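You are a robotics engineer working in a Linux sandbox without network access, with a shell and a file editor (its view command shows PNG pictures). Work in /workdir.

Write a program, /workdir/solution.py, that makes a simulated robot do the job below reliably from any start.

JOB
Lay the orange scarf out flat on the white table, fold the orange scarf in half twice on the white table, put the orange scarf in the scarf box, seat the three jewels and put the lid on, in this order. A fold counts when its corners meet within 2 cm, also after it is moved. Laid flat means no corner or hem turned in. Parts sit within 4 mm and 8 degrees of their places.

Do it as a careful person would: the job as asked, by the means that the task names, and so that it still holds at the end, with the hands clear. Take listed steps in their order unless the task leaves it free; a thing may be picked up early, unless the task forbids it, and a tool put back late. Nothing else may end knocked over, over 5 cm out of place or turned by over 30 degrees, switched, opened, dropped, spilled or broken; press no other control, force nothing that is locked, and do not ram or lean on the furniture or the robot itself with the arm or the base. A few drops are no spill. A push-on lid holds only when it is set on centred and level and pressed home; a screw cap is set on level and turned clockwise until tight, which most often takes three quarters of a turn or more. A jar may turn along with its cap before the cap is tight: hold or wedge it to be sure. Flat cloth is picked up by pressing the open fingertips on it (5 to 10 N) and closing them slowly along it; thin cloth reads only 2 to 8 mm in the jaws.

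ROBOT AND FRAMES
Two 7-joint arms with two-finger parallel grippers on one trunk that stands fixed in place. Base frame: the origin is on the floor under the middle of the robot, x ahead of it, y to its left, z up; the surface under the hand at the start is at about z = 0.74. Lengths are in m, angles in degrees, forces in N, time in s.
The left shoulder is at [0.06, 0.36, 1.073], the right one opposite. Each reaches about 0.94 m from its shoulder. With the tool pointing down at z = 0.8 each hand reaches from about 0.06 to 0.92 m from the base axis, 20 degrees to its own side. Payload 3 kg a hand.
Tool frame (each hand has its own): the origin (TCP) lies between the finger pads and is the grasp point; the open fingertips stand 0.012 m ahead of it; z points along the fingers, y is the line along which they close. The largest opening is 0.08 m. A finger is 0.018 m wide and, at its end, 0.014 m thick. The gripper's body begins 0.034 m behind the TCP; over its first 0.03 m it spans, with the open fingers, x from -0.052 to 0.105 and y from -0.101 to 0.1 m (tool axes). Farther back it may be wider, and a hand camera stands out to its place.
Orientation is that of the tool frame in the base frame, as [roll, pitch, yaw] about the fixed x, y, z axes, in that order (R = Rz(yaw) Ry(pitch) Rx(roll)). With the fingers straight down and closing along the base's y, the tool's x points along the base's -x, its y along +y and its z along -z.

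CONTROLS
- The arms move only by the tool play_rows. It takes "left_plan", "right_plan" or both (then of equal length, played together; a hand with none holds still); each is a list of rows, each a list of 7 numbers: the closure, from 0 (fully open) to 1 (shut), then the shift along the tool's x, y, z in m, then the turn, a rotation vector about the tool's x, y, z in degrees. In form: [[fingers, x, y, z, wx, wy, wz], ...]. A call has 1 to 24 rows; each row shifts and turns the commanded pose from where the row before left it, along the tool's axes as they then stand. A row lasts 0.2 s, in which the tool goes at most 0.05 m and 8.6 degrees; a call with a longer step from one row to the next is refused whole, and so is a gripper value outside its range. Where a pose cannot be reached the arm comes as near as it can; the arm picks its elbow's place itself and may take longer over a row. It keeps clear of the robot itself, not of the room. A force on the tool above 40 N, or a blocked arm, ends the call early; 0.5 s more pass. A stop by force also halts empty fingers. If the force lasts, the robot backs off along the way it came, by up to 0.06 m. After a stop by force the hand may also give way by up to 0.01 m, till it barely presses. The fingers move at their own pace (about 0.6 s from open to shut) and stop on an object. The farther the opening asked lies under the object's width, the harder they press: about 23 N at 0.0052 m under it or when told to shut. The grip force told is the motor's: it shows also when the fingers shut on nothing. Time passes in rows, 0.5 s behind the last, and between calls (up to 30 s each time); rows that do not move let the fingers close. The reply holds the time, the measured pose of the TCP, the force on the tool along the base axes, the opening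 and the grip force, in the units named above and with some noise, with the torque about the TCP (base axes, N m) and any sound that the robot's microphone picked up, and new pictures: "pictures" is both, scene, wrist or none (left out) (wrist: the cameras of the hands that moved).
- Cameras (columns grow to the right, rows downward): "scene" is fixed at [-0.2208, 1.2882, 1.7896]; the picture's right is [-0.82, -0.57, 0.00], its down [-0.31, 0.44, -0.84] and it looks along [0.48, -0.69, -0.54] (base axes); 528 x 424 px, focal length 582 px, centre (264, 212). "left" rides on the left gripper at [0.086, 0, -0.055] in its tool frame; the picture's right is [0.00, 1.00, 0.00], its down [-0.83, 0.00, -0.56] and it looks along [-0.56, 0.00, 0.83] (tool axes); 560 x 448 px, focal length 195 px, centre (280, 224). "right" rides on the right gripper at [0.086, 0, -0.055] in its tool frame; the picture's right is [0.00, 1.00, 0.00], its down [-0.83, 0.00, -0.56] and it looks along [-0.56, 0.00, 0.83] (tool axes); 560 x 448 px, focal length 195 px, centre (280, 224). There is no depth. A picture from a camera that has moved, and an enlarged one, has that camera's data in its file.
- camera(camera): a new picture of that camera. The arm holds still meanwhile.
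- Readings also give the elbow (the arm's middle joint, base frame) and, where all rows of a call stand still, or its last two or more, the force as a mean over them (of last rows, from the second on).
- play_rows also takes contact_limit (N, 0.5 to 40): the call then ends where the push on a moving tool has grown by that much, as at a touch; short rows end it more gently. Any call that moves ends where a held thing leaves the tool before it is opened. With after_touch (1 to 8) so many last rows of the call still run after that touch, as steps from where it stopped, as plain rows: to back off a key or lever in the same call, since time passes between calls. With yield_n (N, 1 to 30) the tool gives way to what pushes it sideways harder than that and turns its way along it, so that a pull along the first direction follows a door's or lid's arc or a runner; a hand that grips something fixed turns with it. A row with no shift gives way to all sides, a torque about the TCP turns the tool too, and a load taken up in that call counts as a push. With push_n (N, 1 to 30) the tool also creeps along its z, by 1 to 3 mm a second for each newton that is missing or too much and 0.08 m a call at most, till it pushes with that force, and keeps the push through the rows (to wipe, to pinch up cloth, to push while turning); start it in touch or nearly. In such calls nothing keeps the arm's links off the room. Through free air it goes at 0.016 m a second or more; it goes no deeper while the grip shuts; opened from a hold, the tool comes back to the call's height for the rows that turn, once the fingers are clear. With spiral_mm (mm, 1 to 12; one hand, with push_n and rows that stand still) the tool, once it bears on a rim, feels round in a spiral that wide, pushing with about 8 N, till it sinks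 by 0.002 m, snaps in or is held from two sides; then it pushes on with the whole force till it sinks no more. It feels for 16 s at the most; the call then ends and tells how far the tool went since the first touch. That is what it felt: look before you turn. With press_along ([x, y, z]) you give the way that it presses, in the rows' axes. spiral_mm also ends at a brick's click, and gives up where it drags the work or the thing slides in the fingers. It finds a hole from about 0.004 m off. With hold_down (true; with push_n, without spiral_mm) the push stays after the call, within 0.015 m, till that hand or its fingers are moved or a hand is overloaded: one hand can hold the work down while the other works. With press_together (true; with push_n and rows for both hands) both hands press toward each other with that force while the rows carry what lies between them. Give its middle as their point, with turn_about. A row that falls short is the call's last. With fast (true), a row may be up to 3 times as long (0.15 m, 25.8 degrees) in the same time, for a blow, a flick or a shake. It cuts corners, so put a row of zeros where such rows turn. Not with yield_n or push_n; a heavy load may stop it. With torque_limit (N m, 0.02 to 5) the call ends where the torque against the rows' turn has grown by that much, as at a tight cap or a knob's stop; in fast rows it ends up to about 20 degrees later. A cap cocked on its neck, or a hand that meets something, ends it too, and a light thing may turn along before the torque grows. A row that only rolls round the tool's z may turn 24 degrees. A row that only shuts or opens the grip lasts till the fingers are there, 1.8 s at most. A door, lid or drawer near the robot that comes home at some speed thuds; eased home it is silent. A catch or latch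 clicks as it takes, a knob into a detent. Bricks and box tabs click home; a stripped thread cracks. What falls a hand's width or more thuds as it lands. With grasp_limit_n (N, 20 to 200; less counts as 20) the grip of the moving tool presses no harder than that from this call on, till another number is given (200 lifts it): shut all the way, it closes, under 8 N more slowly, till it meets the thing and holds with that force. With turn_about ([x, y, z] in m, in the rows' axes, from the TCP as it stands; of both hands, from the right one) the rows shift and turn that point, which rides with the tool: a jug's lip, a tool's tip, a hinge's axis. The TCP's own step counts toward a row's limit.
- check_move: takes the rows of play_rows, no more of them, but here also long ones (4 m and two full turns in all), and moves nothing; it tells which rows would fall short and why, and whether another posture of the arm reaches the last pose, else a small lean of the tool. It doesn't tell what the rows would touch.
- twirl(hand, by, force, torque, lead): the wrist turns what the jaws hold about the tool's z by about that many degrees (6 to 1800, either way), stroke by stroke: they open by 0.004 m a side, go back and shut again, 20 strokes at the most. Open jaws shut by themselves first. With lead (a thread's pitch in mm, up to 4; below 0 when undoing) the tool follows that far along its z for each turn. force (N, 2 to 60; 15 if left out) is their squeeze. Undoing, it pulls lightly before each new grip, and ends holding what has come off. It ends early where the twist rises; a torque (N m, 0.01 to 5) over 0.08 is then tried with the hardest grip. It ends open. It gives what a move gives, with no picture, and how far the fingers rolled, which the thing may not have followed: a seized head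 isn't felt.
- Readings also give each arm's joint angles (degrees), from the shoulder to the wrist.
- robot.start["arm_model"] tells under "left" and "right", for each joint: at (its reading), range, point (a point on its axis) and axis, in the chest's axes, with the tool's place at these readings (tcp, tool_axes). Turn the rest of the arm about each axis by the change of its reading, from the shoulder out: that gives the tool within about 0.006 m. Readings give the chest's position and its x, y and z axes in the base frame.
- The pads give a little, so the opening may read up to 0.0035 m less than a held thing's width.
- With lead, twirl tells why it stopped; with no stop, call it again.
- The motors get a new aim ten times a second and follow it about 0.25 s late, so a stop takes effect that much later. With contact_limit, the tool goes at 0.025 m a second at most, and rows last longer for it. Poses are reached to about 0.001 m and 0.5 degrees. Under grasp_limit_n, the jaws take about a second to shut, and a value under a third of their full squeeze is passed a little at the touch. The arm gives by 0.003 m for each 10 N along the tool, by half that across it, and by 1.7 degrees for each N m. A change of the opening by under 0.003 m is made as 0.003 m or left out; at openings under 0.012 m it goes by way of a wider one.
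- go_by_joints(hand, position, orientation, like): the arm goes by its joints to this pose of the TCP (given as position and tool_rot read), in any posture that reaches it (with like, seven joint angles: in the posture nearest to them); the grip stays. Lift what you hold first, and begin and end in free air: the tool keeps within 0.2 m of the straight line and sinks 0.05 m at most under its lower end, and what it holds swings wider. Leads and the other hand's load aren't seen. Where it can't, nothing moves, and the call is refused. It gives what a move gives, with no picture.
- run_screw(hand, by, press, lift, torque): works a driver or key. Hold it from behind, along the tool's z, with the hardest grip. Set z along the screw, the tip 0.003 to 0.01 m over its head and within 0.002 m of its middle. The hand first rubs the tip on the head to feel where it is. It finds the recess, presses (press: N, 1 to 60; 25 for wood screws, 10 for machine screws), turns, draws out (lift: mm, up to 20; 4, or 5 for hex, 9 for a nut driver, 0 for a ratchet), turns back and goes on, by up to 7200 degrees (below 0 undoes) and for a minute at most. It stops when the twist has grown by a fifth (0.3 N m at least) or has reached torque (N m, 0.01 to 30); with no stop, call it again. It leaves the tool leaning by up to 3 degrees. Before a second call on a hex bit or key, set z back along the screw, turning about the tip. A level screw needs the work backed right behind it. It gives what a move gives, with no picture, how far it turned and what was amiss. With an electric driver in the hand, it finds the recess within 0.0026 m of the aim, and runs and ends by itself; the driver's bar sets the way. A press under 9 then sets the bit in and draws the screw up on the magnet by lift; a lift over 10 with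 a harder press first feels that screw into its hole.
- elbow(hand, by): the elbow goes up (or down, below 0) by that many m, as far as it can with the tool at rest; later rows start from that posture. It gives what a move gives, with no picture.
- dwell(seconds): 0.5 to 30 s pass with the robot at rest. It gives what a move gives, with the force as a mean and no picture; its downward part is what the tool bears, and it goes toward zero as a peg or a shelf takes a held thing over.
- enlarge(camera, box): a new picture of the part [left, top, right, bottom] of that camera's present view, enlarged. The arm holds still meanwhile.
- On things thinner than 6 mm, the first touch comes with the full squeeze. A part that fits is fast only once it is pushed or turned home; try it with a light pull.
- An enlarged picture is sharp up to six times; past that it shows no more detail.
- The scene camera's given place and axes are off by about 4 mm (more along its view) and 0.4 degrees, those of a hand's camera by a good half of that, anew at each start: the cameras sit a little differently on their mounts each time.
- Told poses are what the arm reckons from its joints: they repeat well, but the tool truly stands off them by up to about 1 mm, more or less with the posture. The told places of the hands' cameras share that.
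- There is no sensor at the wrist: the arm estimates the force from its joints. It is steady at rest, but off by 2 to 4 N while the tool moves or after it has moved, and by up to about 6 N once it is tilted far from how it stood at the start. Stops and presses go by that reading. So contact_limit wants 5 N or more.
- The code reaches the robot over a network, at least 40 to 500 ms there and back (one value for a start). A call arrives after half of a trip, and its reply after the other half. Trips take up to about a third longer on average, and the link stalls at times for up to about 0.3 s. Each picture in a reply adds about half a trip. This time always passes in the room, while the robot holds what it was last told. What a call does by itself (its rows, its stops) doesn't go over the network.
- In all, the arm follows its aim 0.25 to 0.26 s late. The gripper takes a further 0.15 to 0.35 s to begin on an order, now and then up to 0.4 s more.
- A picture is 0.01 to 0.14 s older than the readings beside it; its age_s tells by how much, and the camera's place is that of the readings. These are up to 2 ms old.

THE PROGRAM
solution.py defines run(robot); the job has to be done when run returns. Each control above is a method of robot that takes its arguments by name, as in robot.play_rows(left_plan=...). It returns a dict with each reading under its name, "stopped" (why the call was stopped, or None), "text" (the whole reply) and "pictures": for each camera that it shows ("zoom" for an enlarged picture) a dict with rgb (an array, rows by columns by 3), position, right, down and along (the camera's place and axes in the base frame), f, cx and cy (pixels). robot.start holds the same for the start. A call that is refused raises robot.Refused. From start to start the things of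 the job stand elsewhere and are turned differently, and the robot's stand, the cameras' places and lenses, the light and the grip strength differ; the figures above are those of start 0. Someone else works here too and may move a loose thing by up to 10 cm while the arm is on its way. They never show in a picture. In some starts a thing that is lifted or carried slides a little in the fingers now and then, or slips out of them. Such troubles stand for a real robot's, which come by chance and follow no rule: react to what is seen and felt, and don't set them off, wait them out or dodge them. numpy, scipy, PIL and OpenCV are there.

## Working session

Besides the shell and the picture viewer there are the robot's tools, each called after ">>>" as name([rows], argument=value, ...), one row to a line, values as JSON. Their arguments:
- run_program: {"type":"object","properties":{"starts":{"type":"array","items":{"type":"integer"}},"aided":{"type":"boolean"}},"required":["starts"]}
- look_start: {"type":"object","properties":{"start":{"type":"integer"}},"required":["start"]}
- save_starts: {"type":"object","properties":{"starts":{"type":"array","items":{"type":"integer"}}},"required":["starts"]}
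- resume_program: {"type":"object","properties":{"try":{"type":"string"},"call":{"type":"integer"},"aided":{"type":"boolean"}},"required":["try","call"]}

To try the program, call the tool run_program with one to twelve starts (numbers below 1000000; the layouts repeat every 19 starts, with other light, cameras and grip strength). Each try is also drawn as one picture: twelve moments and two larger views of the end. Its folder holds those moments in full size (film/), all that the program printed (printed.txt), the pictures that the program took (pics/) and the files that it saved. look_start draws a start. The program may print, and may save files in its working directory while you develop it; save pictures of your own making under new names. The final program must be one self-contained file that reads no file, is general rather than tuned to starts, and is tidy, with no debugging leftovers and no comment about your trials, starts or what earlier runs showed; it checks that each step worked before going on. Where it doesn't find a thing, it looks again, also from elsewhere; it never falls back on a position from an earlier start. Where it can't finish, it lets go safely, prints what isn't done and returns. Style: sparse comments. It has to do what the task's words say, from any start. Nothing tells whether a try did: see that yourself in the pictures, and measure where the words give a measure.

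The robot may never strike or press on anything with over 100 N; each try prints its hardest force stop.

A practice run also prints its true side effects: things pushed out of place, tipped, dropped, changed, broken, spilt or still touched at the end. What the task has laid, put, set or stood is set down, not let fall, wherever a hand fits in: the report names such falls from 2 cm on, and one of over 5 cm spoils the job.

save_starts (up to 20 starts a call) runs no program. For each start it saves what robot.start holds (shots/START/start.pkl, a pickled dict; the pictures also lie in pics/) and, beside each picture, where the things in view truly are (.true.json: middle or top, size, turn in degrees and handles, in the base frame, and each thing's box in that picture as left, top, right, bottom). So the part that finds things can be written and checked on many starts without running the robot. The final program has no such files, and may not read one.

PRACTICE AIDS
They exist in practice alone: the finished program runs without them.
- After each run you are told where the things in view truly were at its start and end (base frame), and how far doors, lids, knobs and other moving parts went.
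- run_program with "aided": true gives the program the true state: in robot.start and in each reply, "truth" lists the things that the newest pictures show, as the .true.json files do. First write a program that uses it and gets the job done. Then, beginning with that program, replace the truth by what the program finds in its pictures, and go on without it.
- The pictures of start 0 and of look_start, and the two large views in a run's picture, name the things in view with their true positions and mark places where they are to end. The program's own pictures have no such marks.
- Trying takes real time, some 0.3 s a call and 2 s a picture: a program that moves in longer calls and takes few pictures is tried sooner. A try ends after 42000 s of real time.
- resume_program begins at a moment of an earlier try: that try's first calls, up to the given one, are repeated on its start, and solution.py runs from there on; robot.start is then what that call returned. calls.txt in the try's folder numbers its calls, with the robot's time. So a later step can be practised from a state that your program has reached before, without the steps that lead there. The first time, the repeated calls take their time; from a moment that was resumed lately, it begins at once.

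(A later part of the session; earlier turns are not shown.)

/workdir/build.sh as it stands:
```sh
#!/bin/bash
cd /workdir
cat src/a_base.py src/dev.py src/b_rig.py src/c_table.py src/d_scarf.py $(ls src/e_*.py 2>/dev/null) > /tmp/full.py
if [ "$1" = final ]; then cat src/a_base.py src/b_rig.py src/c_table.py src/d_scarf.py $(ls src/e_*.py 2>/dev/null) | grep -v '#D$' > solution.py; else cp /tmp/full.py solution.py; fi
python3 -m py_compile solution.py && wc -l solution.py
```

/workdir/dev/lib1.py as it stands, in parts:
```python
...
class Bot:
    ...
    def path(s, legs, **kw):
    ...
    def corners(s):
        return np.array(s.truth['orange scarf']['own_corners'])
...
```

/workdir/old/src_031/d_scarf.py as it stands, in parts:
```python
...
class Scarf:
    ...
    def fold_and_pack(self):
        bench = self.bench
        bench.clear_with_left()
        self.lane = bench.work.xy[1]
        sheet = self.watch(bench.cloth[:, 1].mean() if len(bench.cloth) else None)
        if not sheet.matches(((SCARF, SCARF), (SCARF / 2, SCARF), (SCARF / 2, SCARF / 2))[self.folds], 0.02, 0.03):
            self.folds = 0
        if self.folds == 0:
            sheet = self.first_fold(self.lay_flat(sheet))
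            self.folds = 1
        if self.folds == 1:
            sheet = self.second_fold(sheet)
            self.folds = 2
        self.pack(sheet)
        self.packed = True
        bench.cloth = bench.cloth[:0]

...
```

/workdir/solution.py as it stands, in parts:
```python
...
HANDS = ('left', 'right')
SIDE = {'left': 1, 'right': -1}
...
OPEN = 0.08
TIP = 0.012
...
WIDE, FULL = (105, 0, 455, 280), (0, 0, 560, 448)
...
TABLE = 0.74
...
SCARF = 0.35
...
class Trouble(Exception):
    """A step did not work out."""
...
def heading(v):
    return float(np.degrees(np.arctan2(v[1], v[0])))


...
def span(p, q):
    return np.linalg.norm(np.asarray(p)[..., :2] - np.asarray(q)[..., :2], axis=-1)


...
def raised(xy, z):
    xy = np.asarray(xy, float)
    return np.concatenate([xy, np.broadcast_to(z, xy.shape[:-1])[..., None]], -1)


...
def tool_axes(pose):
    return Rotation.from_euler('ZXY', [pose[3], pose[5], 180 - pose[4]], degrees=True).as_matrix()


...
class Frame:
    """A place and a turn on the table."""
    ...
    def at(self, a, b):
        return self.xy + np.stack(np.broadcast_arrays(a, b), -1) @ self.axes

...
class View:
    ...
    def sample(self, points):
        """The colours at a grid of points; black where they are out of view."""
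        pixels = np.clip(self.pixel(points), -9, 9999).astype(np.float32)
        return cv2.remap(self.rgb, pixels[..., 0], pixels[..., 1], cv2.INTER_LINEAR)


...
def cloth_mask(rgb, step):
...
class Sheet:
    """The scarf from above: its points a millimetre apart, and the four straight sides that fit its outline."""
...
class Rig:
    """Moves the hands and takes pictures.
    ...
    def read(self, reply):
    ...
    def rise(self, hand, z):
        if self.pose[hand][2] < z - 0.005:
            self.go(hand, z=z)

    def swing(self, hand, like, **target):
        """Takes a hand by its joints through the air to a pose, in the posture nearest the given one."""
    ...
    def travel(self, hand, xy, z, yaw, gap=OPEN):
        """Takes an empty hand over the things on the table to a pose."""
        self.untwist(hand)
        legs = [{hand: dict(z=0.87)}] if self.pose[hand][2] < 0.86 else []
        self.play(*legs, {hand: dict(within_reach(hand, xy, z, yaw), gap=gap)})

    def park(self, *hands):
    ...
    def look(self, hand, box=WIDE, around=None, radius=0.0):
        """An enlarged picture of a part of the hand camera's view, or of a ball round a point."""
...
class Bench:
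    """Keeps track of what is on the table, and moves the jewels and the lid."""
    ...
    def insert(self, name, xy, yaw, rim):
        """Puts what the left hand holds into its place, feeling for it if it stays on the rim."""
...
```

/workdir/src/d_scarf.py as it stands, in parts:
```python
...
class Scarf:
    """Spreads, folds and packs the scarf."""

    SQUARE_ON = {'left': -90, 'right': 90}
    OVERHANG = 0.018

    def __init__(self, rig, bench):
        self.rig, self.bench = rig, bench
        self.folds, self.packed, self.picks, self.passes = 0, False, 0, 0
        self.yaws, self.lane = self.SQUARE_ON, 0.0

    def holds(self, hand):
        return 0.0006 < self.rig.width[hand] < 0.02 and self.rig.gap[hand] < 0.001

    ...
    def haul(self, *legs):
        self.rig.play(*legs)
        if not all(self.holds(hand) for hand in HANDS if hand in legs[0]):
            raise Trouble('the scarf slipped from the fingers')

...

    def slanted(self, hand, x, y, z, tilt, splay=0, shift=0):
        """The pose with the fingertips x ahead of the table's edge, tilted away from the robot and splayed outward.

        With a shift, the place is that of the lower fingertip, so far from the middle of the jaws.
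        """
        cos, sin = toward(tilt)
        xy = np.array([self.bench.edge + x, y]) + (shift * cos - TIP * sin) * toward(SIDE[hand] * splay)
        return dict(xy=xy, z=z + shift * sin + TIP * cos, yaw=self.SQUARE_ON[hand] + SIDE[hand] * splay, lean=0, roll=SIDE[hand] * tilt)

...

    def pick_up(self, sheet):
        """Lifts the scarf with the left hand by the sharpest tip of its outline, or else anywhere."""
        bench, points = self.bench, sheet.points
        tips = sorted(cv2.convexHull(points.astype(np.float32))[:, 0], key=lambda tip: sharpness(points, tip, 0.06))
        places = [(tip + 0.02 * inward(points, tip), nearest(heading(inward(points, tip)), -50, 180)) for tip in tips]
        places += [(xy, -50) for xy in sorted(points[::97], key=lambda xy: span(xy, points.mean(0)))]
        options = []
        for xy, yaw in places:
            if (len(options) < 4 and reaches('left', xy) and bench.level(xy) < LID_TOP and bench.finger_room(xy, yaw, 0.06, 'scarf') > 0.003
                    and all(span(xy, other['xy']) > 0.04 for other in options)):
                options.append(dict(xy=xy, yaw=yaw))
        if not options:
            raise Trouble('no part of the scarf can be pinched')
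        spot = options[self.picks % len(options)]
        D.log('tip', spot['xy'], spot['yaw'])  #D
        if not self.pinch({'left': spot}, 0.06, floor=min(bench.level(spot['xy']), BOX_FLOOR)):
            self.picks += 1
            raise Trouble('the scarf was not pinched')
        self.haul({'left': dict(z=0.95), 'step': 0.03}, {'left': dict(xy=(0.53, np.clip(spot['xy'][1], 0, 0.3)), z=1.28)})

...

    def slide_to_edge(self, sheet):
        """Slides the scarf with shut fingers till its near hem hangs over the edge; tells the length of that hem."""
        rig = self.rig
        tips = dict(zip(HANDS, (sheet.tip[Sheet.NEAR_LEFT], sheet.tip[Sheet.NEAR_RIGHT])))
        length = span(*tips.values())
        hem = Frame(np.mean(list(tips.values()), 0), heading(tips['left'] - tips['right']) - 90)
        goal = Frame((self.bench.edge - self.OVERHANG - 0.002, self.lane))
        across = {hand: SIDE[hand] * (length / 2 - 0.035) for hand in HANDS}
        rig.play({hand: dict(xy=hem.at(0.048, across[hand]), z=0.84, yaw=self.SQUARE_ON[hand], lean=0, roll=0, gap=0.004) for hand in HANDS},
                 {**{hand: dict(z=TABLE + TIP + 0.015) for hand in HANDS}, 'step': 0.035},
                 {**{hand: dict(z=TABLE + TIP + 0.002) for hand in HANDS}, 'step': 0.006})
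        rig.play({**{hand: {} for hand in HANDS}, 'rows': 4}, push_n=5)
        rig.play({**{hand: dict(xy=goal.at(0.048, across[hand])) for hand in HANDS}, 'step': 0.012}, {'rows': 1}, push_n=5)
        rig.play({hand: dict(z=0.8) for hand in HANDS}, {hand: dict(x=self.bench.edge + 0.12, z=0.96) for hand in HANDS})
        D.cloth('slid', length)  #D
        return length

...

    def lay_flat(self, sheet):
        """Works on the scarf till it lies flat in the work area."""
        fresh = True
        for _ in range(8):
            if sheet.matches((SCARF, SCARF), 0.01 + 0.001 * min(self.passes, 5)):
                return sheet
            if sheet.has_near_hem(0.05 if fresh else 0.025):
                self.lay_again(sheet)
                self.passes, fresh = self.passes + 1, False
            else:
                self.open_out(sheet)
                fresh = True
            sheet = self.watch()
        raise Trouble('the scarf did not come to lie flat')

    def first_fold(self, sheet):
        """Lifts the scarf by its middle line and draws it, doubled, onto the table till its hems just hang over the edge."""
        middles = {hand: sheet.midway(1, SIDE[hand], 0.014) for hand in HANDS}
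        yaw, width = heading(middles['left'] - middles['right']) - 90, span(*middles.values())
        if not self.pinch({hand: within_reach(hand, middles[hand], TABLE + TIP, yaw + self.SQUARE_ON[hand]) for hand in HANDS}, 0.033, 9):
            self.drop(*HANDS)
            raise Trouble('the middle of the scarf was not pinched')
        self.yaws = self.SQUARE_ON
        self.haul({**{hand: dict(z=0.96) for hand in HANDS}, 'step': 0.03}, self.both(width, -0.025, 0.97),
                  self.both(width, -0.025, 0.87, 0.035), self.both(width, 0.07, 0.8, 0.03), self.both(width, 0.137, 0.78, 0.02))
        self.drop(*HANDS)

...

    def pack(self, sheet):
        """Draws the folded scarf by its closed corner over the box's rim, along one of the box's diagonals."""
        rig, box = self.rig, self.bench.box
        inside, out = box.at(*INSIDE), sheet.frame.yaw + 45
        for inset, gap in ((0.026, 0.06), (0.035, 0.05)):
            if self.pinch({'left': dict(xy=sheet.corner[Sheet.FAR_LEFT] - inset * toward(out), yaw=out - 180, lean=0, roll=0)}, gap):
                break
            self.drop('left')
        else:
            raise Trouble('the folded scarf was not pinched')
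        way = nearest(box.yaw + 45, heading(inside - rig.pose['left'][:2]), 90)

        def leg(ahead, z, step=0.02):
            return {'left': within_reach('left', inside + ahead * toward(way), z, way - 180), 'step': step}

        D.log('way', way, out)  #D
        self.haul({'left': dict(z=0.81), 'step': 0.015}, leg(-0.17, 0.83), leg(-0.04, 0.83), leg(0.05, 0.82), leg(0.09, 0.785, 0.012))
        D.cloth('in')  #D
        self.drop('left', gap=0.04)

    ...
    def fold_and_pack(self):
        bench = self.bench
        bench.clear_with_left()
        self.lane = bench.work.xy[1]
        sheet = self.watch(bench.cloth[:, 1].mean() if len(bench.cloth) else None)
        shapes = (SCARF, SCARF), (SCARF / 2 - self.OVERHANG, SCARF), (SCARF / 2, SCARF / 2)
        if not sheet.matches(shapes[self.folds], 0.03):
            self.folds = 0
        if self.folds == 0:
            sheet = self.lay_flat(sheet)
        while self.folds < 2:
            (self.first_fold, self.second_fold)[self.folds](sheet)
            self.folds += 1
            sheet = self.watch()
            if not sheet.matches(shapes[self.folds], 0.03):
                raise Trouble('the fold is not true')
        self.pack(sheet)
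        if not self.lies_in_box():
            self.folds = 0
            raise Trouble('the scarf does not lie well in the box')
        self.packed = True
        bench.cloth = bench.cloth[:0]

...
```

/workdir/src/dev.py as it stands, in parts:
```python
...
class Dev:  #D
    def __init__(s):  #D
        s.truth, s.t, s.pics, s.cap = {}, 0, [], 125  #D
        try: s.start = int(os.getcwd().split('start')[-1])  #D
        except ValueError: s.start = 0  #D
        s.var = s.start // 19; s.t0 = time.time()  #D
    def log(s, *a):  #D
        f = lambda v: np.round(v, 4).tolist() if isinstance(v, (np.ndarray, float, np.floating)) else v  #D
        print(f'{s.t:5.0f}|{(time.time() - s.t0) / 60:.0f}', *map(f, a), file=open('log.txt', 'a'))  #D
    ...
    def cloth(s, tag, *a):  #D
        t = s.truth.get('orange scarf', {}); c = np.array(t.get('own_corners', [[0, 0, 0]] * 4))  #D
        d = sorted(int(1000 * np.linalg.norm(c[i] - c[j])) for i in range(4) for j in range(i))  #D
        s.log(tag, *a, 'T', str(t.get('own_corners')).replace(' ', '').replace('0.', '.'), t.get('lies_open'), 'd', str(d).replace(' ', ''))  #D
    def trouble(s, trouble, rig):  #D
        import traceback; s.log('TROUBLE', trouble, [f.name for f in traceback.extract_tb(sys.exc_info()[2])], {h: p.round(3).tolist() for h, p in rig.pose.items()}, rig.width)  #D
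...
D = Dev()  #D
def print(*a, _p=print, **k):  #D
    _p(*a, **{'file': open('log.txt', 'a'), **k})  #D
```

```bash
cd /workdir && python3 - <<'EOF'
import re
p='src/d_scarf.py'; s=open(p).read()
def between(a,b,new):
    global s
    i=s.index(a); j=s.index(b,i); s=s[:i]+new+s[j:]

s=s.replace("    OVERHANG = 0.018\n","    OVERHANG, MARGIN = 0.02, 0.012\n")

between("    def slanted(","    def pick_up(",'''    def slanted(self, hand, x, y, z, tilt, splay=0, lean=0, shift=0):
        """The pose with the fingertips x ahead of the table's edge and z above it, tilted away from the robot.

        With a shift, the place is that of the lower fingertip, so far from the middle of the jaws.
        """
        pose = np.array([self.bench.edge + x, y, TABLE + z, self.SQUARE_ON[hand] + SIDE[hand] * splay, lean, SIDE[hand] * tilt])
        pose[:3] += tool_axes(pose) @ (0, SIDE[hand] * shift, -TIP)
        return dict(zip(Rig.KEYS, pose))

    def grip_overhang(self, places):
        """Scoops up the hem that hangs over the table's edge with the lower fingers and shuts the jaws on it.

        Close to its shoulder a hand has to be splayed for that; tells by how much.
        """
        rig, tilt = self.rig, 55
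        splay = {hand: np.clip(200 * (SIDE[hand] * y - self.bench.edge + 0.22), 0, 30) for hand, y in places.items()}

        def leg(x, z, gap, step):
            return {'step': step, **{hand: dict(self.slanted(hand, x - splay[hand] / 7000, y, z, tilt, splay[hand], shift=gap / 2), gap=gap)
                                     for hand, y in places.items()}}

        for hand, y in places.items():
            rig.rise(hand, 0.96)
            rig.swing(hand, [45, 25, 0, 155, -130, 45, 90], **self.slanted(hand, 0.06, y, 0.2, tilt, splay[hand]))
        rig.play(leg(-0.02, 0.04, 0.07, 0.045))
        for x in (-0.005, -0.009):
            rig.play(leg(-0.035, 0, 0.07, 0.03), leg(-0.035, -0.04, 0.07, 0.03), {'rows': 1}, leg(x, -0.04, 0.07, 0.015), {'rows': 1})
            if not rig.play(leg(x, -0.022, 0.048, 0.005), leg(x - 0.004, -0.003, 0.024, 0.005), leg(x, 0, 0.014, 0.003), {'rows': 2},
                            contact_limit=20):
                break
        D.log('joints', [np.array(rig.joints[h]).astype(int).tolist() for h in places], [D.last[h + '_contact_force'] for h in places])  #D
        rig.play(leg(x, 0.002, 0, 0.005), {'rows': 3})
        [self.rig.look(h, (140, 150, 420, 374)) for h in places]; D.cloth('scooped', dict(self.rig.width), np.array([self.tips(h) for h in places]))  #D
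        self.haul(leg(0.002, 0.03, 0, 0.01))
        return splay

    def tips(self, hand): return self.rig.pose[hand][:3] + TIP * self.rig.axes[hand][:, 2]  #D

    def slip_out(self, way):
        """Opens the slanted hands and draws them from under the cloth, forward or back."""
        rig = self.rig
        rig.play({hand: dict(gap=0.02) for hand in HANDS}, {'rows': 3}, grasp_limit_n=200)
        rig.play({'step': 0.015, **{hand: dict(x=rig.pose[hand][0] + way * 0.04, z=rig.pose[hand][2] + 0.005) for hand in HANDS}},
                 {hand: dict(z=0.85) for hand in HANDS},
                 {hand: dict(x=self.bench.edge + 0.12, y=rig.pose[hand][1] + SIDE[hand] * 0.03, z=0.96) for hand in HANDS})

''')

between("    def slide_to_edge(","    def lay_flat(",'''    def slide(self, frames, ahead, aside, gap):
        """Presses on the scarf with both hands and slides it from the first frame through the others."""
        rig = self.rig
        first, *stages = [{hand: dict(xy=frame.at(ahead, SIDE[hand] * aside), yaw=frame.yaw + self.SQUARE_ON[hand]) for hand in HANDS}
                          for frame in frames]
        rig.play({hand: dict(first[hand], z=0.84, lean=0, roll=0, gap=gap) for hand in HANDS},
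                 {**{hand: dict(z=TABLE + TIP + 0.018) for hand in HANDS}, 'step': 0.035},
                 {**{hand: dict(z=TABLE + TIP + 0.004) for hand in HANDS}, 'step': 0.006})
        rig.play({**{hand: {} for hand in HANDS}, 'rows': 5}, push_n=5)
        rig.play(*[{**stage, 'step': 0.012} for stage in stages], {'rows': 1}, push_n=5)
        rig.play({hand: dict(z=0.9) for hand in HANDS})
        sheet = self.watch()
        D.cloth('slid', frames[-1].xy)  #D
        return sheet

    def slide_to_edge(self, sheet):
        """Slides the spread scarf till its near hem hangs over the table's edge."""
        left, right = sheet.tip[Sheet.NEAR_LEFT], sheet.tip[Sheet.NEAR_RIGHT]
        hem = Frame((left + right) / 2, heading(left - right) - 90)
        return self.slide([hem, Frame((self.bench.edge - self.OVERHANG, self.lane))], 0.048, span(left, right) / 2 - 0.035, 0.004)

    def turn_to_edge(self, sheet):
        """Turns the halved scarf so that its hems lie on the left, and slides its end over the table's edge."""
        edge, start = self.bench.edge, Frame(np.mean(list(sheet.corner.values()), 0), sheet.frame.yaw)
        pivot = np.array([edge + 0.19, self.lane - np.clip(self.lane, -0.02, 0.02)])
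        frames = [Frame(start.xy + min(2 * part, 1) * (pivot - start.xy), start.yaw + part * (90 - start.yaw))
                  for part in np.linspace(0, 1, 13)]
        end = Frame((edge - self.OVERHANG + sheet.sides[::2].mean() / 2, self.lane - np.clip(self.lane, -0.11, 0.11)), 90)
        return self.slide(frames + [end], 0, 0.11, OPEN)

    def near_corners(self, sheet):
        """Where along the table's edge the hands have to grip the overhanging corners."""
        ys = sheet.points[sheet.points[:, 0] < self.bench.edge + 0.015, 1]
        if len(ys) < 500:
            raise Trouble('the scarf does not reach over the edge')
        return dict(zip(HANDS, np.percentile(ys, (99.8, 0.2)) + (-self.MARGIN, self.MARGIN)))

    def far_corner(self, hand, guess):
        """The far corner on a hand's side, as its camera sees it."""
        grid = Frame(guess).grid((0.16, 0.14), 0.001)
        view = self.rig.look(hand, around=raised(guess, TABLE), radius=0.09)
        points = grid[cloth_mask(view.sample(raised(grid, TABLE + 0.002)), 0.001)]
        if len(points) < 500:
            raise Trouble('a far corner of the scarf was not seen')
        out = points @ (1, SIDE[hand])
        tip = points[out > out.max() - 0.003].mean(0)
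        close = points[span(points, tip) < 0.03]
        square = np.array([np.percentile(close[:, 0], 99), SIDE[hand] * np.percentile(SIDE[hand] * close[:, 1], 99)])
        D.cloth('far', hand, tip, square)  #D
        return (tip + square) / 2

    def lay_again(self, sheet):
        """Lets the scarf hang from its near corners, held flat, and lays it down again toward the robot."""
        places = self.near_corners(self.slide_to_edge(sheet))
        splay = self.grip_overhang(places)

        def leg(x, z, step=0.045):
            return {'step': step, **{hand: self.slanted(hand, x, y, z, 35, splay[hand]) for hand, y in places.items()}}

        far = min(0.48, 0.87 - self.bench.edge)
        self.haul(leg(0.07, 0.13), leg(0.22, 0.38), leg(far, 0.35), {'rows': 3})
        D.cloth('hung')  #D
        self.haul(leg(far - 0.08, 0.29, 0.03), leg(0.12, 0.05, 0.03), leg(0.05, 0.02, 0.02))
        self.slip_out(-1)

''')

between("    def first_fold(","    def pack(",'''    def fold(self, sheet):
        """Takes the overhanging near corners and lays them on the far ones."""
        rig, edge = self.rig, self.bench.edge
        places = self.near_corners(sheet)
        splay = self.grip_overhang(places)
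        start = {hand: np.array([edge + 0.015, y]) for hand, y in places.items()}

        def leg(spots, z, tilt, step=0.025):
            return {'step': step, **{hand: self.slanted(hand, x - edge, y, z, tilt, lean=-min(0.8 * splay[hand], 15))
                                     for hand, (x, y) in spots.items()}}

        def arc(part):
            middle, across = (far['left'] + far['right']) / 2, far['left'] - far['right']
            half = min(np.linalg.norm(across) / 2 - self.MARGIN, span(*start.values()) / 2 + 0.001)
            end = Frame(middle, heading(across) - 90)
            spots = {hand: start[hand] + part * (end.at(-D.tab, SIDE[hand] * half) - start[hand]) for hand in HANDS}
            return leg(spots, 0.16 - 0.138 * part + 0.02 * np.sin(np.pi * part), 15 - 45 * part, 0.02)

        self.haul(leg(start, 0.12, 40), leg(start, 0.215, 25), leg(start, 0.16, 15), {'rows': 1})
        D.log('top', [np.array(rig.joints[h]).astype(int).tolist() for h in HANDS])  #D
        far = {hand: self.far_corner(hand, np.array([edge + 0.19, y])) for hand, y in places.items()}
        self.haul(arc(0.2), arc(0.4), arc(0.6), {'rows': 1})
        far = {hand: self.far_corner(hand, far[hand]) for hand in HANDS}
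        self.haul(arc(0.8), arc(1.0), {'rows': 2})
        [self.rig.look(h, FULL) for h in HANDS]; D.cloth('placed', np.array([self.tips(h) for h in HANDS]), [np.array(rig.joints[h]).astype(int).tolist() for h in HANDS])  #D
        self.slip_out(1)

''')
s=s.replace('''        """Draws the folded scarf by its closed corner over''','''        """Draws the folded scarf by its four corners over''')
s=s.replace("for inset, gap in ((0.026, 0.06), (0.035, 0.05)):","for inset, gap in ((0.035, 0.06), (0.04, 0.05)):")
s=s.replace("(SCARF / 2 - self.OVERHANG, SCARF), (SCARF / 2, SCARF / 2)","(SCARF / 2, SCARF), (SCARF / 2, SCARF / 2)")
s=s.replace("            (self.first_fold, self.second_fold)[self.folds](sheet)\n","            self.fold((self.slide_to_edge, self.turn_to_edge)[self.folds](sheet))\n")
open(p,'w').write(s)
p='src/dev.py'; s=open(p).read()
s=s.replace("s.var = s.start // 19;","s.var = s.start // 19; s.tab = 0.024;")
open(p,'w').write(s)
EOF
cat > src/e_probe.py <<'EOF'


def run(robot):
    edge, lane = {0: (.371, -0.138), 5: (.371, -0.078), 7: (.371, 0.0), 8: (.371, 0.049), 11: (.421, -0.119), 13: (.421, -.03), 14: (.421, 0.068)}[D.start % 19]
    rig = Rig(robot); bench = Bench(rig); bench.edge = edge; scarf = Scarf(rig, bench); scarf.lane = lane
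    play = rig.play
    def X(h, v): return v['xy'][0] if 'xy' in v else v.get('x', rig.pose[h][0])
    def safe(*legs, **k):
        legs = [{h: dict(v, z=0.835) if h in HANDS and v.get('z', 1) < 0.835 and X(h, v) > 0.435 else v for h, v in leg.items()} for leg in legs]
        if edge > .4 and sys._getframe(1).f_code.co_name == 'grip_overhang': legs = [{h: dict(v, x=v['x'] - .005) if h in HANDS else v for h, v in leg.items()} for leg in legs]
        k.pop('push_n', None)
        r = play(*legs, **k)
        D.log('  ', sys._getframe(1).f_code.co_name, *[(rig.pose[h][:3] * 100).astype(int).tolist() + np.array(rig.joints[h]).astype(int).tolist() for h in HANDS])
        return r
    rig.play = safe; rig.look = lambda *a, **k: None; scarf.holds = lambda h: True
    rect = lambda x, sx, y=lane, sy=0.35: Sheet(Frame((edge + x, y)).grid((sx, sy), 0.001).reshape(-1, 2))
    def watch(): rig.park('right'); rig.travel('left', (edge + .12, lane), 1.13, 0)
    scarf.watch = watch; scarf.far_corner = lambda h, g: np.array([edge + .21, g[1]])
    for step, sheet in ((scarf.fold, rect(0.165, 0.33)), (scarf.turn_to_edge, rect(0.12, 0.17)), (scarf.fold, rect(0.165, 0.33, lane - np.clip(lane, -.11, .11), 0.165))):
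        try:
            watch(); D.log('STEP', step.__name__, edge, lane)
            step(sheet)
        except Trouble as t: D.trouble(t, rig)
    watch(); D.log('END')
EOF
./build.sh; python3 - <<'EOF'
import sys; sys.path.insert(0,'/workdir')
import solution as S, numpy as np
class B: edge=.4
sc=S.Scarf(None,B())
for h in S.HANDS: print(sc.slanted(h,0,0,0,55,shift=.035), sc.slanted(h,0,0,0,-30,lean=-15))
EOF
```

```text
1437 solution.py
{'x': np.float64(0.41024535074081875), 'y': np.float64(1.637578961322106e-18), 'z': np.float64(0.7755532387863273), 'yaw': np.float64(-90.0), 'lean': np.float64(0.0), 'roll': np.float64(55.0)} {'x': np.float64(0.40579555495773445), 'y': np.float64(-0.0031058285412302474), 'z': np.float64(0.7500381956448536), 'yaw': np.float64(-90.0), 'lean': np.float64(-15.0), 'roll': np.float64(-30.0)}
{'x': np.float64(0.41024535074081875), 'y': np.float64(-1.637578961322106e-18), 'z': np.float64(0.7755532387863273), 'yaw': np.float64(90.0), 'lean': np.float64(0.0), 'roll': np.float64(-55.0)} {'x': np.float64(0.40579555495773445), 'y': np.float64(0.0031058285412302474), 'z': np.float64(0.7500381956448536), 'yaw': np.float64(90.0), 'lean': np.float64(-15.0), 'roll': np.float64(30.0)}
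```

>>> run_program(starts=[0,5,7,8,11,13,14])

```text
start 0: the program ran to its end; ended at 99 s after 37 calls; force stops 0; side effects: none; picture: runs/035_start0/film.png
truly, at the start (base frame, m): orange scarf middle [0.652, 0.003, 0.756], its own corners [[0.654, 0.109, 0.741], [0.726, 0.046, 0.741], [0.629, -0.033, 0.773], [0.673, 0.074, 0.767]], 25% lying open; white table top [0.685, 0.04, 0.74], turned 0.0 degrees; scarf box inside top [0.602, 0.358, 0.744], turned -65.0 degrees; scarf box middle [0.614, 0.333, 0.763], turned -155.0 degrees; scarf box lid middle [0.762, -0.361, 0.761], turned 109.0 degrees; scarf ring middle [0.499, -0.017, 0.752], turned -67.0 degrees; round brooch middle [0.484, -0.106, 0.749], turned -86.0 degrees; square brooch middle [0.507, -0.329, 0.749], turned 110.0 degrees
truly, at the end (base frame, m): orange scarf middle [0.625, 0.076, 0.755], its own corners [[0.66, 0.147, 0.741], [0.712, 0.059, 0.749], [0.57, 0.06, 0.77], [0.657, 0.136, 0.752]], 22% lying open; white table top [0.685, 0.04, 0.74], turned 0.0 degrees; scarf box inside top [0.602, 0.358, 0.744], turned -65.0 degrees; scarf box middle [0.614, 0.333, 0.763], turned -155.0 degrees; scarf box lid middle [0.762, -0.361, 0.761], turned 109.0 degrees; scarf ring middle [0.499, -0.017, 0.752], turned -67.0 degrees; round brooch middle [0.484, -0.106, 0.749], turned -86.0 degrees; square brooch middle [0.507, -0.329, 0.749], turned 110.0 degrees

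start 5: the program ran to its end; ended at 108 s after 38 calls; force stops 0; side effects: none; picture: runs/035_start5/film.png
truly, at the start (base frame, m): orange scarf middle [0.629, -0.106, 0.763], its own corners [[0.613, 0.015, 0.741], [0.693, -0.059, 0.746], [0.597, -0.141, 0.752], [0.646, -0.048, 0.783]], 21% lying open; white table top [0.685, -0.01, 0.74], turned 0.0 degrees; scarf box inside top [0.725, 0.383, 0.744], turned -68.0 degrees; scarf box middle [0.736, 0.357, 0.763], turned -158.0 degrees; scarf box lid middle [0.683, -0.386, 0.761], turned -25.0 degrees; scarf ring middle [0.479, -0.114, 0.752], turned 82.0 degrees; round brooch middle [0.454, -0.557, 0.749], turned -5.0 degrees; square brooch middle [0.468, -0.266, 0.749], turned 56.0 degrees
truly, at the end (base frame, m): orange scarf middle [0.686, -0.002, 0.759], its own corners [[0.607, 0.059, 0.741], [0.702, 0.072, 0.742], [0.69, -0.037, 0.748], [0.705, 0.065, 0.746]], 20% lying open; white table top [0.685, -0.01, 0.74], turned 0.0 degrees; scarf box inside top [0.725, 0.383, 0.744], turned -68.0 degrees; scarf box middle [0.736, 0.357, 0.763], turned -158.0 degrees; scarf box lid middle [0.683, -0.386, 0.761], turned -25.0 degrees; scarf ring middle [0.479, -0.114, 0.752], turned 82.0 degrees; round brooch middle [0.454, -0.557, 0.749], turned -5.0 degrees; square brooch middle [0.468, -0.266, 0.749], turned 56.0 degrees

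start 7: the program ran to its end; ended at 107 s after 40 calls; force stops 0; side effects: none; picture: runs/035_start7/film.png
truly, at the start (base frame, m): orange scarf middle [0.616, 0.0, 0.763], its own corners [[0.624, 0.125, 0.741], [0.702, 0.049, 0.741], [0.566, -0.035, 0.75], [0.618, 0.042, 0.793]], 20% lying open; white table top [0.685, 0.04, 0.74], turned 0.0 degrees; scarf box inside top [0.66, 0.328, 0.744], turned 23.0 degrees; scarf box middle [0.686, 0.339, 0.763], turned -67.0 degrees; scarf box lid middle [0.763, -0.255, 0.761], turned 80.0 degrees; scarf ring middle [0.782, 0.023, 0.752], turned -125.0 degrees; round brooch middle [0.515, -0.177, 0.749], turned -75.0 degrees; square brooch middle [0.475, -0.343, 0.749], turned -76.0 degrees
truly, at the end (base frame, m): orange scarf middle [0.61, 0.099, 0.76], its own corners [[0.635, 0.151, 0.741], [0.681, 0.109, 0.748], [0.562, 0.048, 0.75], [0.506, 0.077, 0.741]], 18% lying open; white table top [0.685, 0.04, 0.74], turned 0.0 degrees; scarf box inside top [0.66, 0.328, 0.744], turned 23.0 degrees; scarf box middle [0.686, 0.339, 0.763], turned -67.0 degrees; scarf box lid middle [0.763, -0.255, 0.761], turned 80.0 degrees; scarf ring middle [0.782, 0.023, 0.752], turned -125.0 degrees; round brooch middle [0.515, -0.177, 0.749], turned -75.0 degrees; square brooch middle [0.475, -0.343, 0.749], turned -76.0 degrees

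start 8: the program ran to its end; ended at 108 s after 40 calls; force stops 0; side effects: none; picture: runs/035_start8/film.png
truly, at the start (base frame, m): orange scarf middle [0.64, 0.104, 0.762], its own corners [[0.628, 0.217, 0.741], [0.707, 0.137, 0.741], [0.609, 0.08, 0.776], [0.607, 0.17, 0.79]], 21% lying open; white table top [0.685, 0.14, 0.74], turned 0.0 degrees; scarf box inside top [0.708, 0.476, 0.744], turned -74.0 degrees; scarf box middle [0.716, 0.449, 0.763], turned -164.0 degrees; scarf box lid middle [0.675, -0.205, 0.761], turned -90.0 degrees; scarf ring middle [0.482, -0.028, 0.752], turned -168.0 degrees; round brooch middle [0.582, -0.357, 0.749], turned -178.0 degrees; square brooch middle [0.463, -0.232, 0.749], turned -35.0 degrees
truly, at the end (base frame, m): orange scarf middle [0.62, 0.118, 0.758], its own corners [[0.62, 0.23, 0.741], [0.709, 0.135, 0.741], [0.558, 0.113, 0.741], [0.601, 0.195, 0.765]], 21% lying open; white table top [0.685, 0.14, 0.74], turned 0.0 degrees; scarf box inside top [0.708, 0.476, 0.744], turned -74.0 degrees; scarf box middle [0.716, 0.449, 0.763], turned -164.0 degrees; scarf box lid middle [0.688, -0.213, 0.761], turned -91.0 degrees; scarf ring middle [0.482, -0.028, 0.752], turned -168.0 degrees; round brooch middle [0.582, -0.357, 0.749], turned -178.0 degrees; square brooch middle [0.463, -0.232, 0.749], turned -35.0 degrees

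start 11: the program ran to its end; ended at 106 s after 36 calls; force stops 0; side effects: none; picture: runs/035_start11/film.png
truly, at the start (base frame, m): orange scarf middle [0.616, 0.0, 0.763], its own corners [[0.624, 0.125, 0.741], [0.702, 0.049, 0.741], [0.566, -0.035, 0.75], [0.618, 0.042, 0.793]], 20% lying open; white table top [0.685, 0.04, 0.74], turned 0.0 degrees; scarf box inside top [0.755, 0.299, 0.744], turned 159.0 degrees; scarf box middle [0.729, 0.309, 0.763], turned 69.0 degrees; scarf box lid middle [0.637, -0.392, 0.761], turned 172.0 degrees; scarf ring middle [0.507, -0.147, 0.752], turned -154.0 degrees; round brooch middle [0.461, -0.45, 0.749], turned -79.0 degrees; square brooch middle [0.46, -0.202, 0.749], turned 79.0 degrees
truly, at the end (base frame, m): orange scarf middle [0.616, 0.0, 0.763], its own corners [[0.624, 0.125, 0.741], [0.702, 0.049, 0.741], [0.566, -0.035, 0.75], [0.618, 0.042, 0.793]], 20% lying open; white table top [0.685, 0.04, 0.74], turned 0.0 degrees; scarf box inside top [0.755, 0.299, 0.744], turned 159.0 degrees; scarf box middle [0.729, 0.309, 0.763], turned 69.0 degrees; scarf box lid middle [0.671, -0.406, 0.761], turned 163.0 degrees; scarf ring middle [0.507, -0.147, 0.752], turned -154.0 degrees; round brooch middle [0.461, -0.45, 0.749], turned -79.0 degrees; square brooch middle [0.46, -0.202, 0.749], turned 79.0 degrees

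start 13: the program ran to its end; ended at 117 s after 38 calls; force stops 0; side effects: none; picture: runs/035_start13/film.png
truly, at the start (base frame, m): orange scarf middle [0.664, -0.002, 0.761], its own corners [[0.662, 0.105, 0.741], [0.753, 0.035, 0.741], [0.572, -0.147, 0.741], [0.681, 0.059, 0.8]], 21% lying open; white table top [0.685, 0.04, 0.74], turned 0.0 degrees; scarf box inside top [0.714, 0.354, 0.744], turned 110.0 degrees; scarf box middle [0.704, 0.38, 0.763], turned 20.0 degrees; scarf box lid middle [0.723, -0.319, 0.761], turned -142.0 degrees; scarf ring middle [0.47, -0.285, 0.752], turned 46.0 degrees; round brooch middle [0.471, 0.092, 0.749], turned 144.0 degrees; square brooch middle [0.495, -0.361, 0.749], turned -63.0 degrees
truly, at the end (base frame, m): orange scarf middle [0.628, 0.081, 0.759], its own corners [[0.619, 0.143, 0.749], [0.687, 0.123, 0.765], [0.736, -0.03, 0.741], [0.563, 0.117, 0.797]], 21% lying open; white table top [0.685, 0.04, 0.74], turned 0.0 degrees; scarf box inside top [0.714, 0.354, 0.744], turned 110.0 degrees; scarf box middle [0.704, 0.38, 0.763], turned 20.0 degrees; scarf box lid middle [0.723, -0.319, 0.761], turned -142.0 degrees; scarf ring middle [0.47, -0.285, 0.752], turned 46.0 degrees; round brooch middle [0.471, 0.092, 0.749], turned 144.0 degrees; square brooch middle [0.495, -0.361, 0.749], turned -63.0 degrees

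start 14: the program ran to its end; ended at 114 s after 37 calls; force stops 0; side effects: none; picture: runs/035_start14/film.png
truly, at the start (base frame, m): orange scarf middle [0.616, 0.0, 0.763], its own corners [[0.624, 0.125, 0.741], [0.702, 0.049, 0.741], [0.566, -0.035, 0.75], [0.618, 0.042, 0.793]], 20% lying open; white table top [0.685, 0.04, 0.74], turned 0.0 degrees; scarf box inside top [0.653, 0.327, 0.744], turned 78.0 degrees; scarf box middle [0.658, 0.355, 0.763], turned -12.0 degrees; scarf box lid middle [0.684, -0.401, 0.761], turned 107.0 degrees; scarf ring middle [0.5, -0.076, 0.752], turned -1.0 degrees; round brooch middle [0.466, -0.394, 0.749], turned 135.0 degrees; square brooch middle [0.558, -0.163, 0.749], turned 65.0 degrees
truly, at the end (base frame, m): orange scarf middle [0.696, 0.114, 0.756], its own corners [[0.606, 0.152, 0.743], [0.691, 0.202, 0.741], [0.718, 0.059, 0.742], [0.657, 0.118, 0.782]], 20% lying open; white table top [0.685, 0.04, 0.74], turned 0.0 degrees; scarf box inside top [0.653, 0.327, 0.744], turned 78.0 degrees; scarf box middle [0.658, 0.355, 0.763], turned -12.0 degrees; scarf box lid middle [0.684, -0.401, 0.761], turned 107.0 degrees; scarf ring middle [0.5, -0.076, 0.752], turned -1.0 degrees; round brooch middle [0.466, -0.394, 0.749], turned 135.0 degrees; square brooch middle [0.558, -0.163, 0.749], turned 65.0 degrees
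```

```bash
cd /workdir; for s in 0 8 11; do echo == $s; grep -vE 'joints \[\[.*None|swing| top | placed|scooped|slid' runs/035_start$s/log.txt | cut -c1-190 | sed 's/, /,/g'; done; grep -hE 'TROUBLE|TEXT' runs/035_start{5,7,13,14}/log.txt | cut -c1-250
```

```text
== 0
    3|0    park [53,30,102,2,-9,4,135,0,53,6] [35,-60,104,-15,-29,-22,149,-12,58,-28]
    5|0    travel [49,-13,113,27,20,26,84,-9,77,54] [35,-59,104,-15,-29,-22,149,-12,58,-28]
    5|0 STEP fold 0.371 -0.138
   12|0    grip_overhang [36,2,81,43,17,15,147,-110,52,70] [35,-30,81,15,3,14,171,-118,53,84]
   15|1    grip_overhang [37,2,73,44,33,13,139,-118,57,78] [37,-30,73,16,27,11,161,-125,64,94]
   17|1    grip_overhang [36,2,75,44,29,14,142,-116,57,76] [35,-29,75,16,22,13,164,-122,62,93]
   17|1 joints [[44,29,14,142,-116,57,76],[16,22,13,164,-122,62,93]] [[-0.1,2.0,-4.0],[0.9,-2.1,-0.6]]
   19|1    grip_overhang [35,2,74,45,30,14,142,-115,57,77] [35,-29,74,17,24,14,164,-121,64,94]
   20|1    haul [36,2,77,44,25,15,144,-114,56,74] [35,-29,77,16,16,14,166,-120,59,90]
   24|1    haul [38,2,91,38,0,8,149,-28,23,-18] [38,-29,91,-74,-38,82,146,-138,-32,68]
   25|1    TEXT ['right hand out of reach,approached as far as the arm can: row 2 (row 2: joint 5,6 at its end (1 is at the shoulder); short by 0.011 m and 3.0 degrees)']
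   25|1 TROUBLE a hand did not reach its pose ['run','fold','haul','safe','play'] {'left': [0.418,0.022,0.896,-89.97,0.301,5.7],'right': [0.41,-0.296,0.9,89.797,-14.677,-8.808
   26|1    TEXT ['right hand out of reach,approached as far as the arm can: row 1 (row 1: joint 5,6 at its end (1 is at the shoulder); short by 0.025 m and 1.0 degrees)']
   33|1    park [41,2,89,35,6,7,141,-10,27,-37] [36,-60,104,-16,-29,-20,149,-11,58,-29]
   36|2    travel [49,-13,113,44,18,6,84,-2,76,50] [36,-60,104,-16,-29,-20,149,-11,58,-29]
   36|2 STEP turn_to_edge 0.371 -0.138
   59|4    park [41,-2,89,51,11,-4,132,1,36,45] [36,-60,105,-61,-29,22,149,12,59,-48]
   61|4    travel [49,-13,113,54,18,-6,84,1,77,48] [36,-59,105,-61,-29,22,148,12,59,-48]
   61|4    travel [49,-13,112,54,18,-5,85,1,76,47] [36,-59,105,-61,-29,22,148,12,59,-48]
   61|4 STEP fold 0.371 -0.138
   70|4    grip_overhang [36,4,81,48,16,9,149,-111,50,72] [36,-9,81,21,13,29,157,-120,54,74]
   72|4    grip_overhang [37,4,73,48,32,8,141,-119,55,80] [37,-9,73,24,32,24,149,-129,64,79]
   75|4    grip_overhang [36,4,75,48,28,9,144,-117,55,79] [35,-9,75,24,28,26,152,-126,63,79]
   75|4 joints [[48,28,9,144,-117,55,79],[24,28,26,152,-126,63,79]] [[-0.2,0.7,-3.1],[0.5,-1.3,0.8]]
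   76|4    grip_overhang [35,4,74,49,29,10,144,-116,56,80] [35,-9,74,24,29,26,152,-126,64,80]
   78|4    haul [36,4,77,48,23,10,146,-115,53,76] [36,-9,77,23,23,27,154,-125,60,77]
   81|4    haul [38,4,91,43,-2,0,151,-28,21,-19] [38,-9,91,31,-8,6,159,-26,18,-26]
   84|4    haul [49,3,84,-12,34,48,120,-24,48,-38] [49,-9,84,27,19,2,128,7,43,-65]
   88|5    haul [56,2,83,-22,84,80,86,-58,95,-28] [56,-8,83,22,38,3,97,10,72,-70]
   89|5    slip_out [56,2,83,-22,84,80,86,-58,95,-28] [56,-8,83,21,38,3,97,10,72,-70]
   91|5    TEXT ['left hand out of reach,approached as far as the arm can: row 3 (row 3: the arm would meet the other arm; short by 0.014 m and 0.0 degrees)']
   91|5 TROUBLE a hand did not reach its pose ['run','fold','slip_out','safe','play'] {'left': [0.59,0.03,0.839,-89.885,-0.231,-29.9],'right': [0.603,-0.087,0.84,90.159,0.116,
   95|5    park [58,2,83,-19,94,90,78,-68,105,-28] [35,-59,105,-18,-30,-19,150,-11,58,-29]
   99|5    travel [49,-13,113,-5,50,85,81,-49,91,75] [35,-59,105,-18,-29,-19,150,-11,59,-29]
   99|5 END
== 8
    4|0    park [59,32,110,3,-3,0,117,0,66,4] [36,-59,104,-15,-29,-22,149,-12,59,-28]
    6|0    travel [49,4,113,17,-5,17,115,1,69,35] [36,-59,104,-15,-29,-22,149,-12,59,-28]
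    6|0 STEP fold 0.371 0.049
   15|1    grip_overhang [35,21,81,26,6,14,167,-122,52,82] [36,-11,81,24,12,26,159,-121,53,75]
   17|1    grip_overhang [37,21,73,27,28,12,158,-129,63,90] [37,-11,73,25,31,21,151,-131,63,81]
   19|1    grip_overhang [35,21,75,28,23,14,161,-126,62,90] [36,-11,75,26,27,23,154,-128,63,81]
   19|1 joints [[28,23,14,161,-126,62,90],[26,27,23,154,-128,63,81]] [[1.5,-1.9,0.3],[1.6,-0.8,-1.2]]
   21|1    grip_overhang [35,20,74,28,24,14,161,-126,62,90] [35,-11,74,26,28,24,154,-127,64,82]
   22|1    haul [36,21,77,27,17,14,163,-125,58,87] [36,-11,77,24,21,24,156,-126,58,79]
   25|1    haul [38,20,91,31,-17,-6,166,-41,26,-26] [38,-11,91,34,-9,2,160,-28,18,-27]
   28|1    haul [49,20,84,33,15,-12,134,-2,45,-68] [49,-10,84,35,18,-5,129,11,43,-70]
   30|1    haul [56,19,83,28,34,-11,104,5,73,-78] [56,-10,83,27,37,-4,99,14,72,-74]
   31|1    slip_out [56,19,83,28,34,-11,104,5,73,-78] [56,-10,83,27,37,-4,99,14,72,-74]
   34|1    slip_out [49,22,95,28,10,-11,120,0,80,-76] [49,-13,95,27,13,-3,115,12,78,-72]
   38|1    park [49,22,95,28,10,-11,120,0,80,-76] [35,-59,105,-14,-29,-23,149,-13,59,-27]
   42|2    travel [49,4,113,33,-4,2,115,0,69,35] [35,-59,105,-14,-29,-23,149,-13,59,-27]
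   42|2 STEP turn_to_edge 0.371 0.049
   64|3    park [41,0,90,59,8,-14,136,3,35,41] [36,-59,105,-47,-27,8,148,4,58,-42]
   66|3    travel [49,4,113,53,-5,-16,115,-1,69,36] [36,-59,105,-47,-27,8,148,4,58,-42]
   66|4    travel [49,4,112,53,-5,-16,115,-1,69,37] [36,-59,105,-47,-27,8,148,4,58,-42]
   66|4 STEP fold 0.371 0.049
   76|4    grip_overhang [36,6,81,24,16,30,153,-116,55,72] [36,-7,81,22,16,32,153,-117,56,72]
   78|4    grip_overhang [37,7,73,27,33,24,146,-125,64,77] [37,-6,73,27,33,25,146,-125,64,78]
   80|4    grip_overhang [35,7,75,27,29,26,149,-123,63,78] [35,-6,75,27,29,27,149,-123,63,77]
   80|4 joints [[27,29,26,149,-123,63,78],[27,29,27,149,-123,63,77]] [[1.9,-2.5,-0.6],[1.5,-0.3,-2.6]]
   82|4    grip_overhang [35,6,74,27,30,27,149,-123,64,78] [35,-7,74,27,30,27,149,-123,63,78]
   83|4    haul [36,6,77,26,24,28,150,-121,59,75] [36,-6,77,26,25,28,150,-120,60,76]
   86|4    haul [38,7,91,28,-5,12,155,-26,20,-24] [38,-7,91,28,-5,13,155,-25,20,-24]
   90|4    haul [49,6,84,-12,29,45,124,-20,45,-43] [49,-6,84,22,21,10,125,3,44,-60]
   93|4    haul [56,5,83,-25,75,73,91,-49,89,-32] [56,-5,83,18,40,10,94,6,72,-65]
   95|4    slip_out [56,5,83,-25,75,73,90,-49,89,-32] [56,-5,83,18,40,10,94,6,72,-65]
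   97|5    slip_out [49,8,96,-40,76,92,108,-48,98,-20] [49,-8,96,15,16,13,112,10,78,-65]
  102|5    park [49,8,95,-40,76,92,108,-48,99,-20] [36,-59,105,-26,-28,-10,149,-6,58,-33]
  102|5    untwist [49,8,96,-39,76,91,106,-48,99,-21] [36,-59,105,-26,-28,-10,149,-6,58,-33]
  108|5    travel [49,4,112,13,-5,21,115,1,69,34] [36,-59,105,-26,-28,-10,149,-6,58,-33]
  108|5 END
== 11
    4|0    park [48,20,100,13,-11,6,141,1,49,18] [36,-59,105,-14,-29,-22,149,-12,59,-28]
    6|0    travel [54,-11,112,29,23,19,78,-8,79,49] [36,-59,105,-14,-29,-22,149,-12,59,-28]
    6|0 STEP fold 0.421 -0.119
   16|1    grip_overhang [40,4,81,43,18,8,145,-116,48,71] [40,-28,81,14,6,8,166,-136,50,83]
   18|1    grip_overhang [42,4,73,43,33,7,137,-124,52,78] [41,-28,73,12,27,9,157,-141,61,89]
   20|1    grip_overhang [40,4,75,43,29,8,140,-121,52,77] [40,-28,75,13,23,11,161,-139,61,89]
   20|1 joints [[43,29,8,140,-121,52,77],[13,23,11,161,-139,61,89]] [[3.3,-1.2,0.2],[-2.0,1.5,1.8]]
   22|1    grip_overhang [40,4,74,44,30,8,140,-121,54,78] [40,-27,74,13,24,11,161,-139,61,89]
   24|1    haul [41,4,77,42,25,8,142,-120,50,74] [41,-27,77,12,17,11,162,-138,57,86]
   27|1    haul [43,4,91,35,2,5,145,-27,22,-25] [43,-27,91,16,-12,-3,162,-43,24,-36]
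   30|1    haul [54,3,84,25,28,6,112,4,49,-61] [54,-27,84,17,18,-4,128,-11,48,-69]
   31|1    haul [61,3,83,21,50,8,75,7,80,-65] [61,-26,83,13,38,-2,96,-5,76,-79]
   33|1    slip_out [61,3,83,21,50,8,75,7,80,-65] [61,-26,83,13,38,-2,96,-5,76,-79]
   36|1    slip_out [54,6,96,18,26,10,97,9,83,-64] [54,-29,96,12,15,-2,112,-7,83,-80]
   41|2    park [54,6,95,18,26,10,97,9,83,-64] [35,-60,105,-17,-29,-20,149,-11,59,-29]
   45|2    travel [54,-11,113,40,22,5,78,-1,78,46] [35,-60,105,-17,-29,-20,149,-11,59,-29]
   45|2 STEP turn_to_edge 0.421 -0.119
   58|2    TEXT ['left hand out of reach,approached as far as the arm can: row 1 (row 1: the arm would meet the other arm; short by 0.005 m and 2.0 degrees)']
   64|2    park [50,-6,83,42,30,0,113,0,35,21] [36,-60,104,-84,-37,42,148,27,63,-60]
   66|3    travel [54,-11,112,45,23,-1,77,0,79,44] [35,-60,104,-84,-37,42,148,27,63,-60]
   66|3 STEP fold 0.421 -0.119
   76|3    grip_overhang [40,6,81,51,16,0,147,-119,46,73] [40,-7,81,33,16,15,150,-122,49,72]
   78|3    grip_overhang [42,6,73,49,32,0,139,-125,50,82] [42,-7,73,33,32,13,142,-129,56,78]
   80|3    grip_overhang [40,6,75,50,29,1,142,-123,50,81] [40,-7,75,33,29,14,145,-127,56,79]
   80|3 joints [[50,29,1,142,-123,50,81],[33,29,14,145,-127,56,79]] [[1.5,-1.7,0.1],[-1.5,0.3,2.4]]
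   82|3    grip_overhang [40,6,74,50,29,1,142,-122,51,81] [40,-7,74,34,29,15,145,-127,57,78]
   84|3    haul [41,6,77,49,24,0,144,-122,48,78] [41,-7,77,32,24,14,146,-125,53,75]
   87|3    haul [43,6,91,44,1,-5,148,-26,21,-27] [43,-7,91,30,0,6,150,-26,20,-29]
   91|3    haul [54,5,84,-14,38,48,113,-28,53,-40] [54,-7,84,21,26,8,116,2,48,-62]
   94|4    haul [61,4,83,-19,94,90,73,-69,106,-31] [61,-6,83,18,47,7,81,7,78,-68]
   96|4    slip_out [61,4,83,-19,94,90,73,-69,106,-31] [61,-6,83,18,47,7,81,7,78,-68]
   97|4    TEXT ['left hand out of reach,approached as far as the arm can: row 1 (row 1: the arm would meet the other arm; short by 0.013 m and 0.0 degrees)']
   97|4 TROUBLE a hand did not reach its pose ['run','fold','slip_out','safe','play'] {'left': [0.613,0.049,0.835,-89.658,0.115,-30.0],'right': [0.626,-0.067,0.837,90.114,0.23,
  102|4    park [61,4,83,-19,94,90,73,-69,106,-31] [36,-59,105,-22,-28,-15,149,-8,58,-31]
  106|4    travel [54,-11,113,-4,51,82,75,-50,93,69] [36,-59,105,-22,-28,-15,149,-8,58,-31]
  106|4 END
   57|4    TEXT ['left hand out of reach, approached as far as the arm can: row 2 (row 2: the arm would meet the other arm; short by 0.007 m and 4.0 degrees)']
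   57|4 TROUBLE a hand did not reach its pose ['run', 'turn_to_edge', 'slide', 'safe', 'play'] {'left': [0.457, -0.023, 0.835, -19.001, 0.1, -0.3], 'right': [0.666, -0.085, 0.757, 165.101, 0.2, 0.3]} {'left': 0.0801, 'right': 0.0801}
  108|6    TEXT ['left hand out of reach, approached as far as the arm can: row 1 (row 1: the arm would meet the other arm; short by 0.013 m and 0.0 degrees)']
  108|6 TROUBLE a hand did not reach its pose ['run', 'fold', 'slip_out', 'safe', 'play'] {'left': [0.614, 0.057, 0.836, -89.957, 0.115, -29.6], 'right': [0.627, -0.059, 0.836, 89.9, 0.0, 30.2]} {'left': 0.02, 'right': 0.02}
   61|5    TEXT ['left hand out of reach, approached as far as the arm can: row 4 (row 4: the arm would meet the other arm; short by 0.005 m and 3.0 degrees)']
   61|5 TROUBLE a hand did not reach its pose ['run', 'turn_to_edge', 'slide', 'safe', 'play'] {'left': [0.502, 0.06, 0.835, -6.2, -0.2, 0.1], 'right': [0.721, 0.041, 0.757, 176.2, 0.1, -0.2]} {'left': 0.0794, 'right': 0.0801}
  105|7    TEXT ['left hand out of reach, approached as far as the arm can: row 1 (row 1: the arm would meet the other arm; short by 0.008 m and 0.0 degrees)']
  105|7 TROUBLE a hand did not reach its pose ['run', 'fold', 'slip_out', 'safe', 'play'] {'left': [0.619, 0.058, 0.836, -89.6, 0.0, -30.0], 'right': [0.626, -0.058, 0.836, 90.1, 0.0, 29.9]} {'left': 0.0199, 'right': 0.0199}
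```

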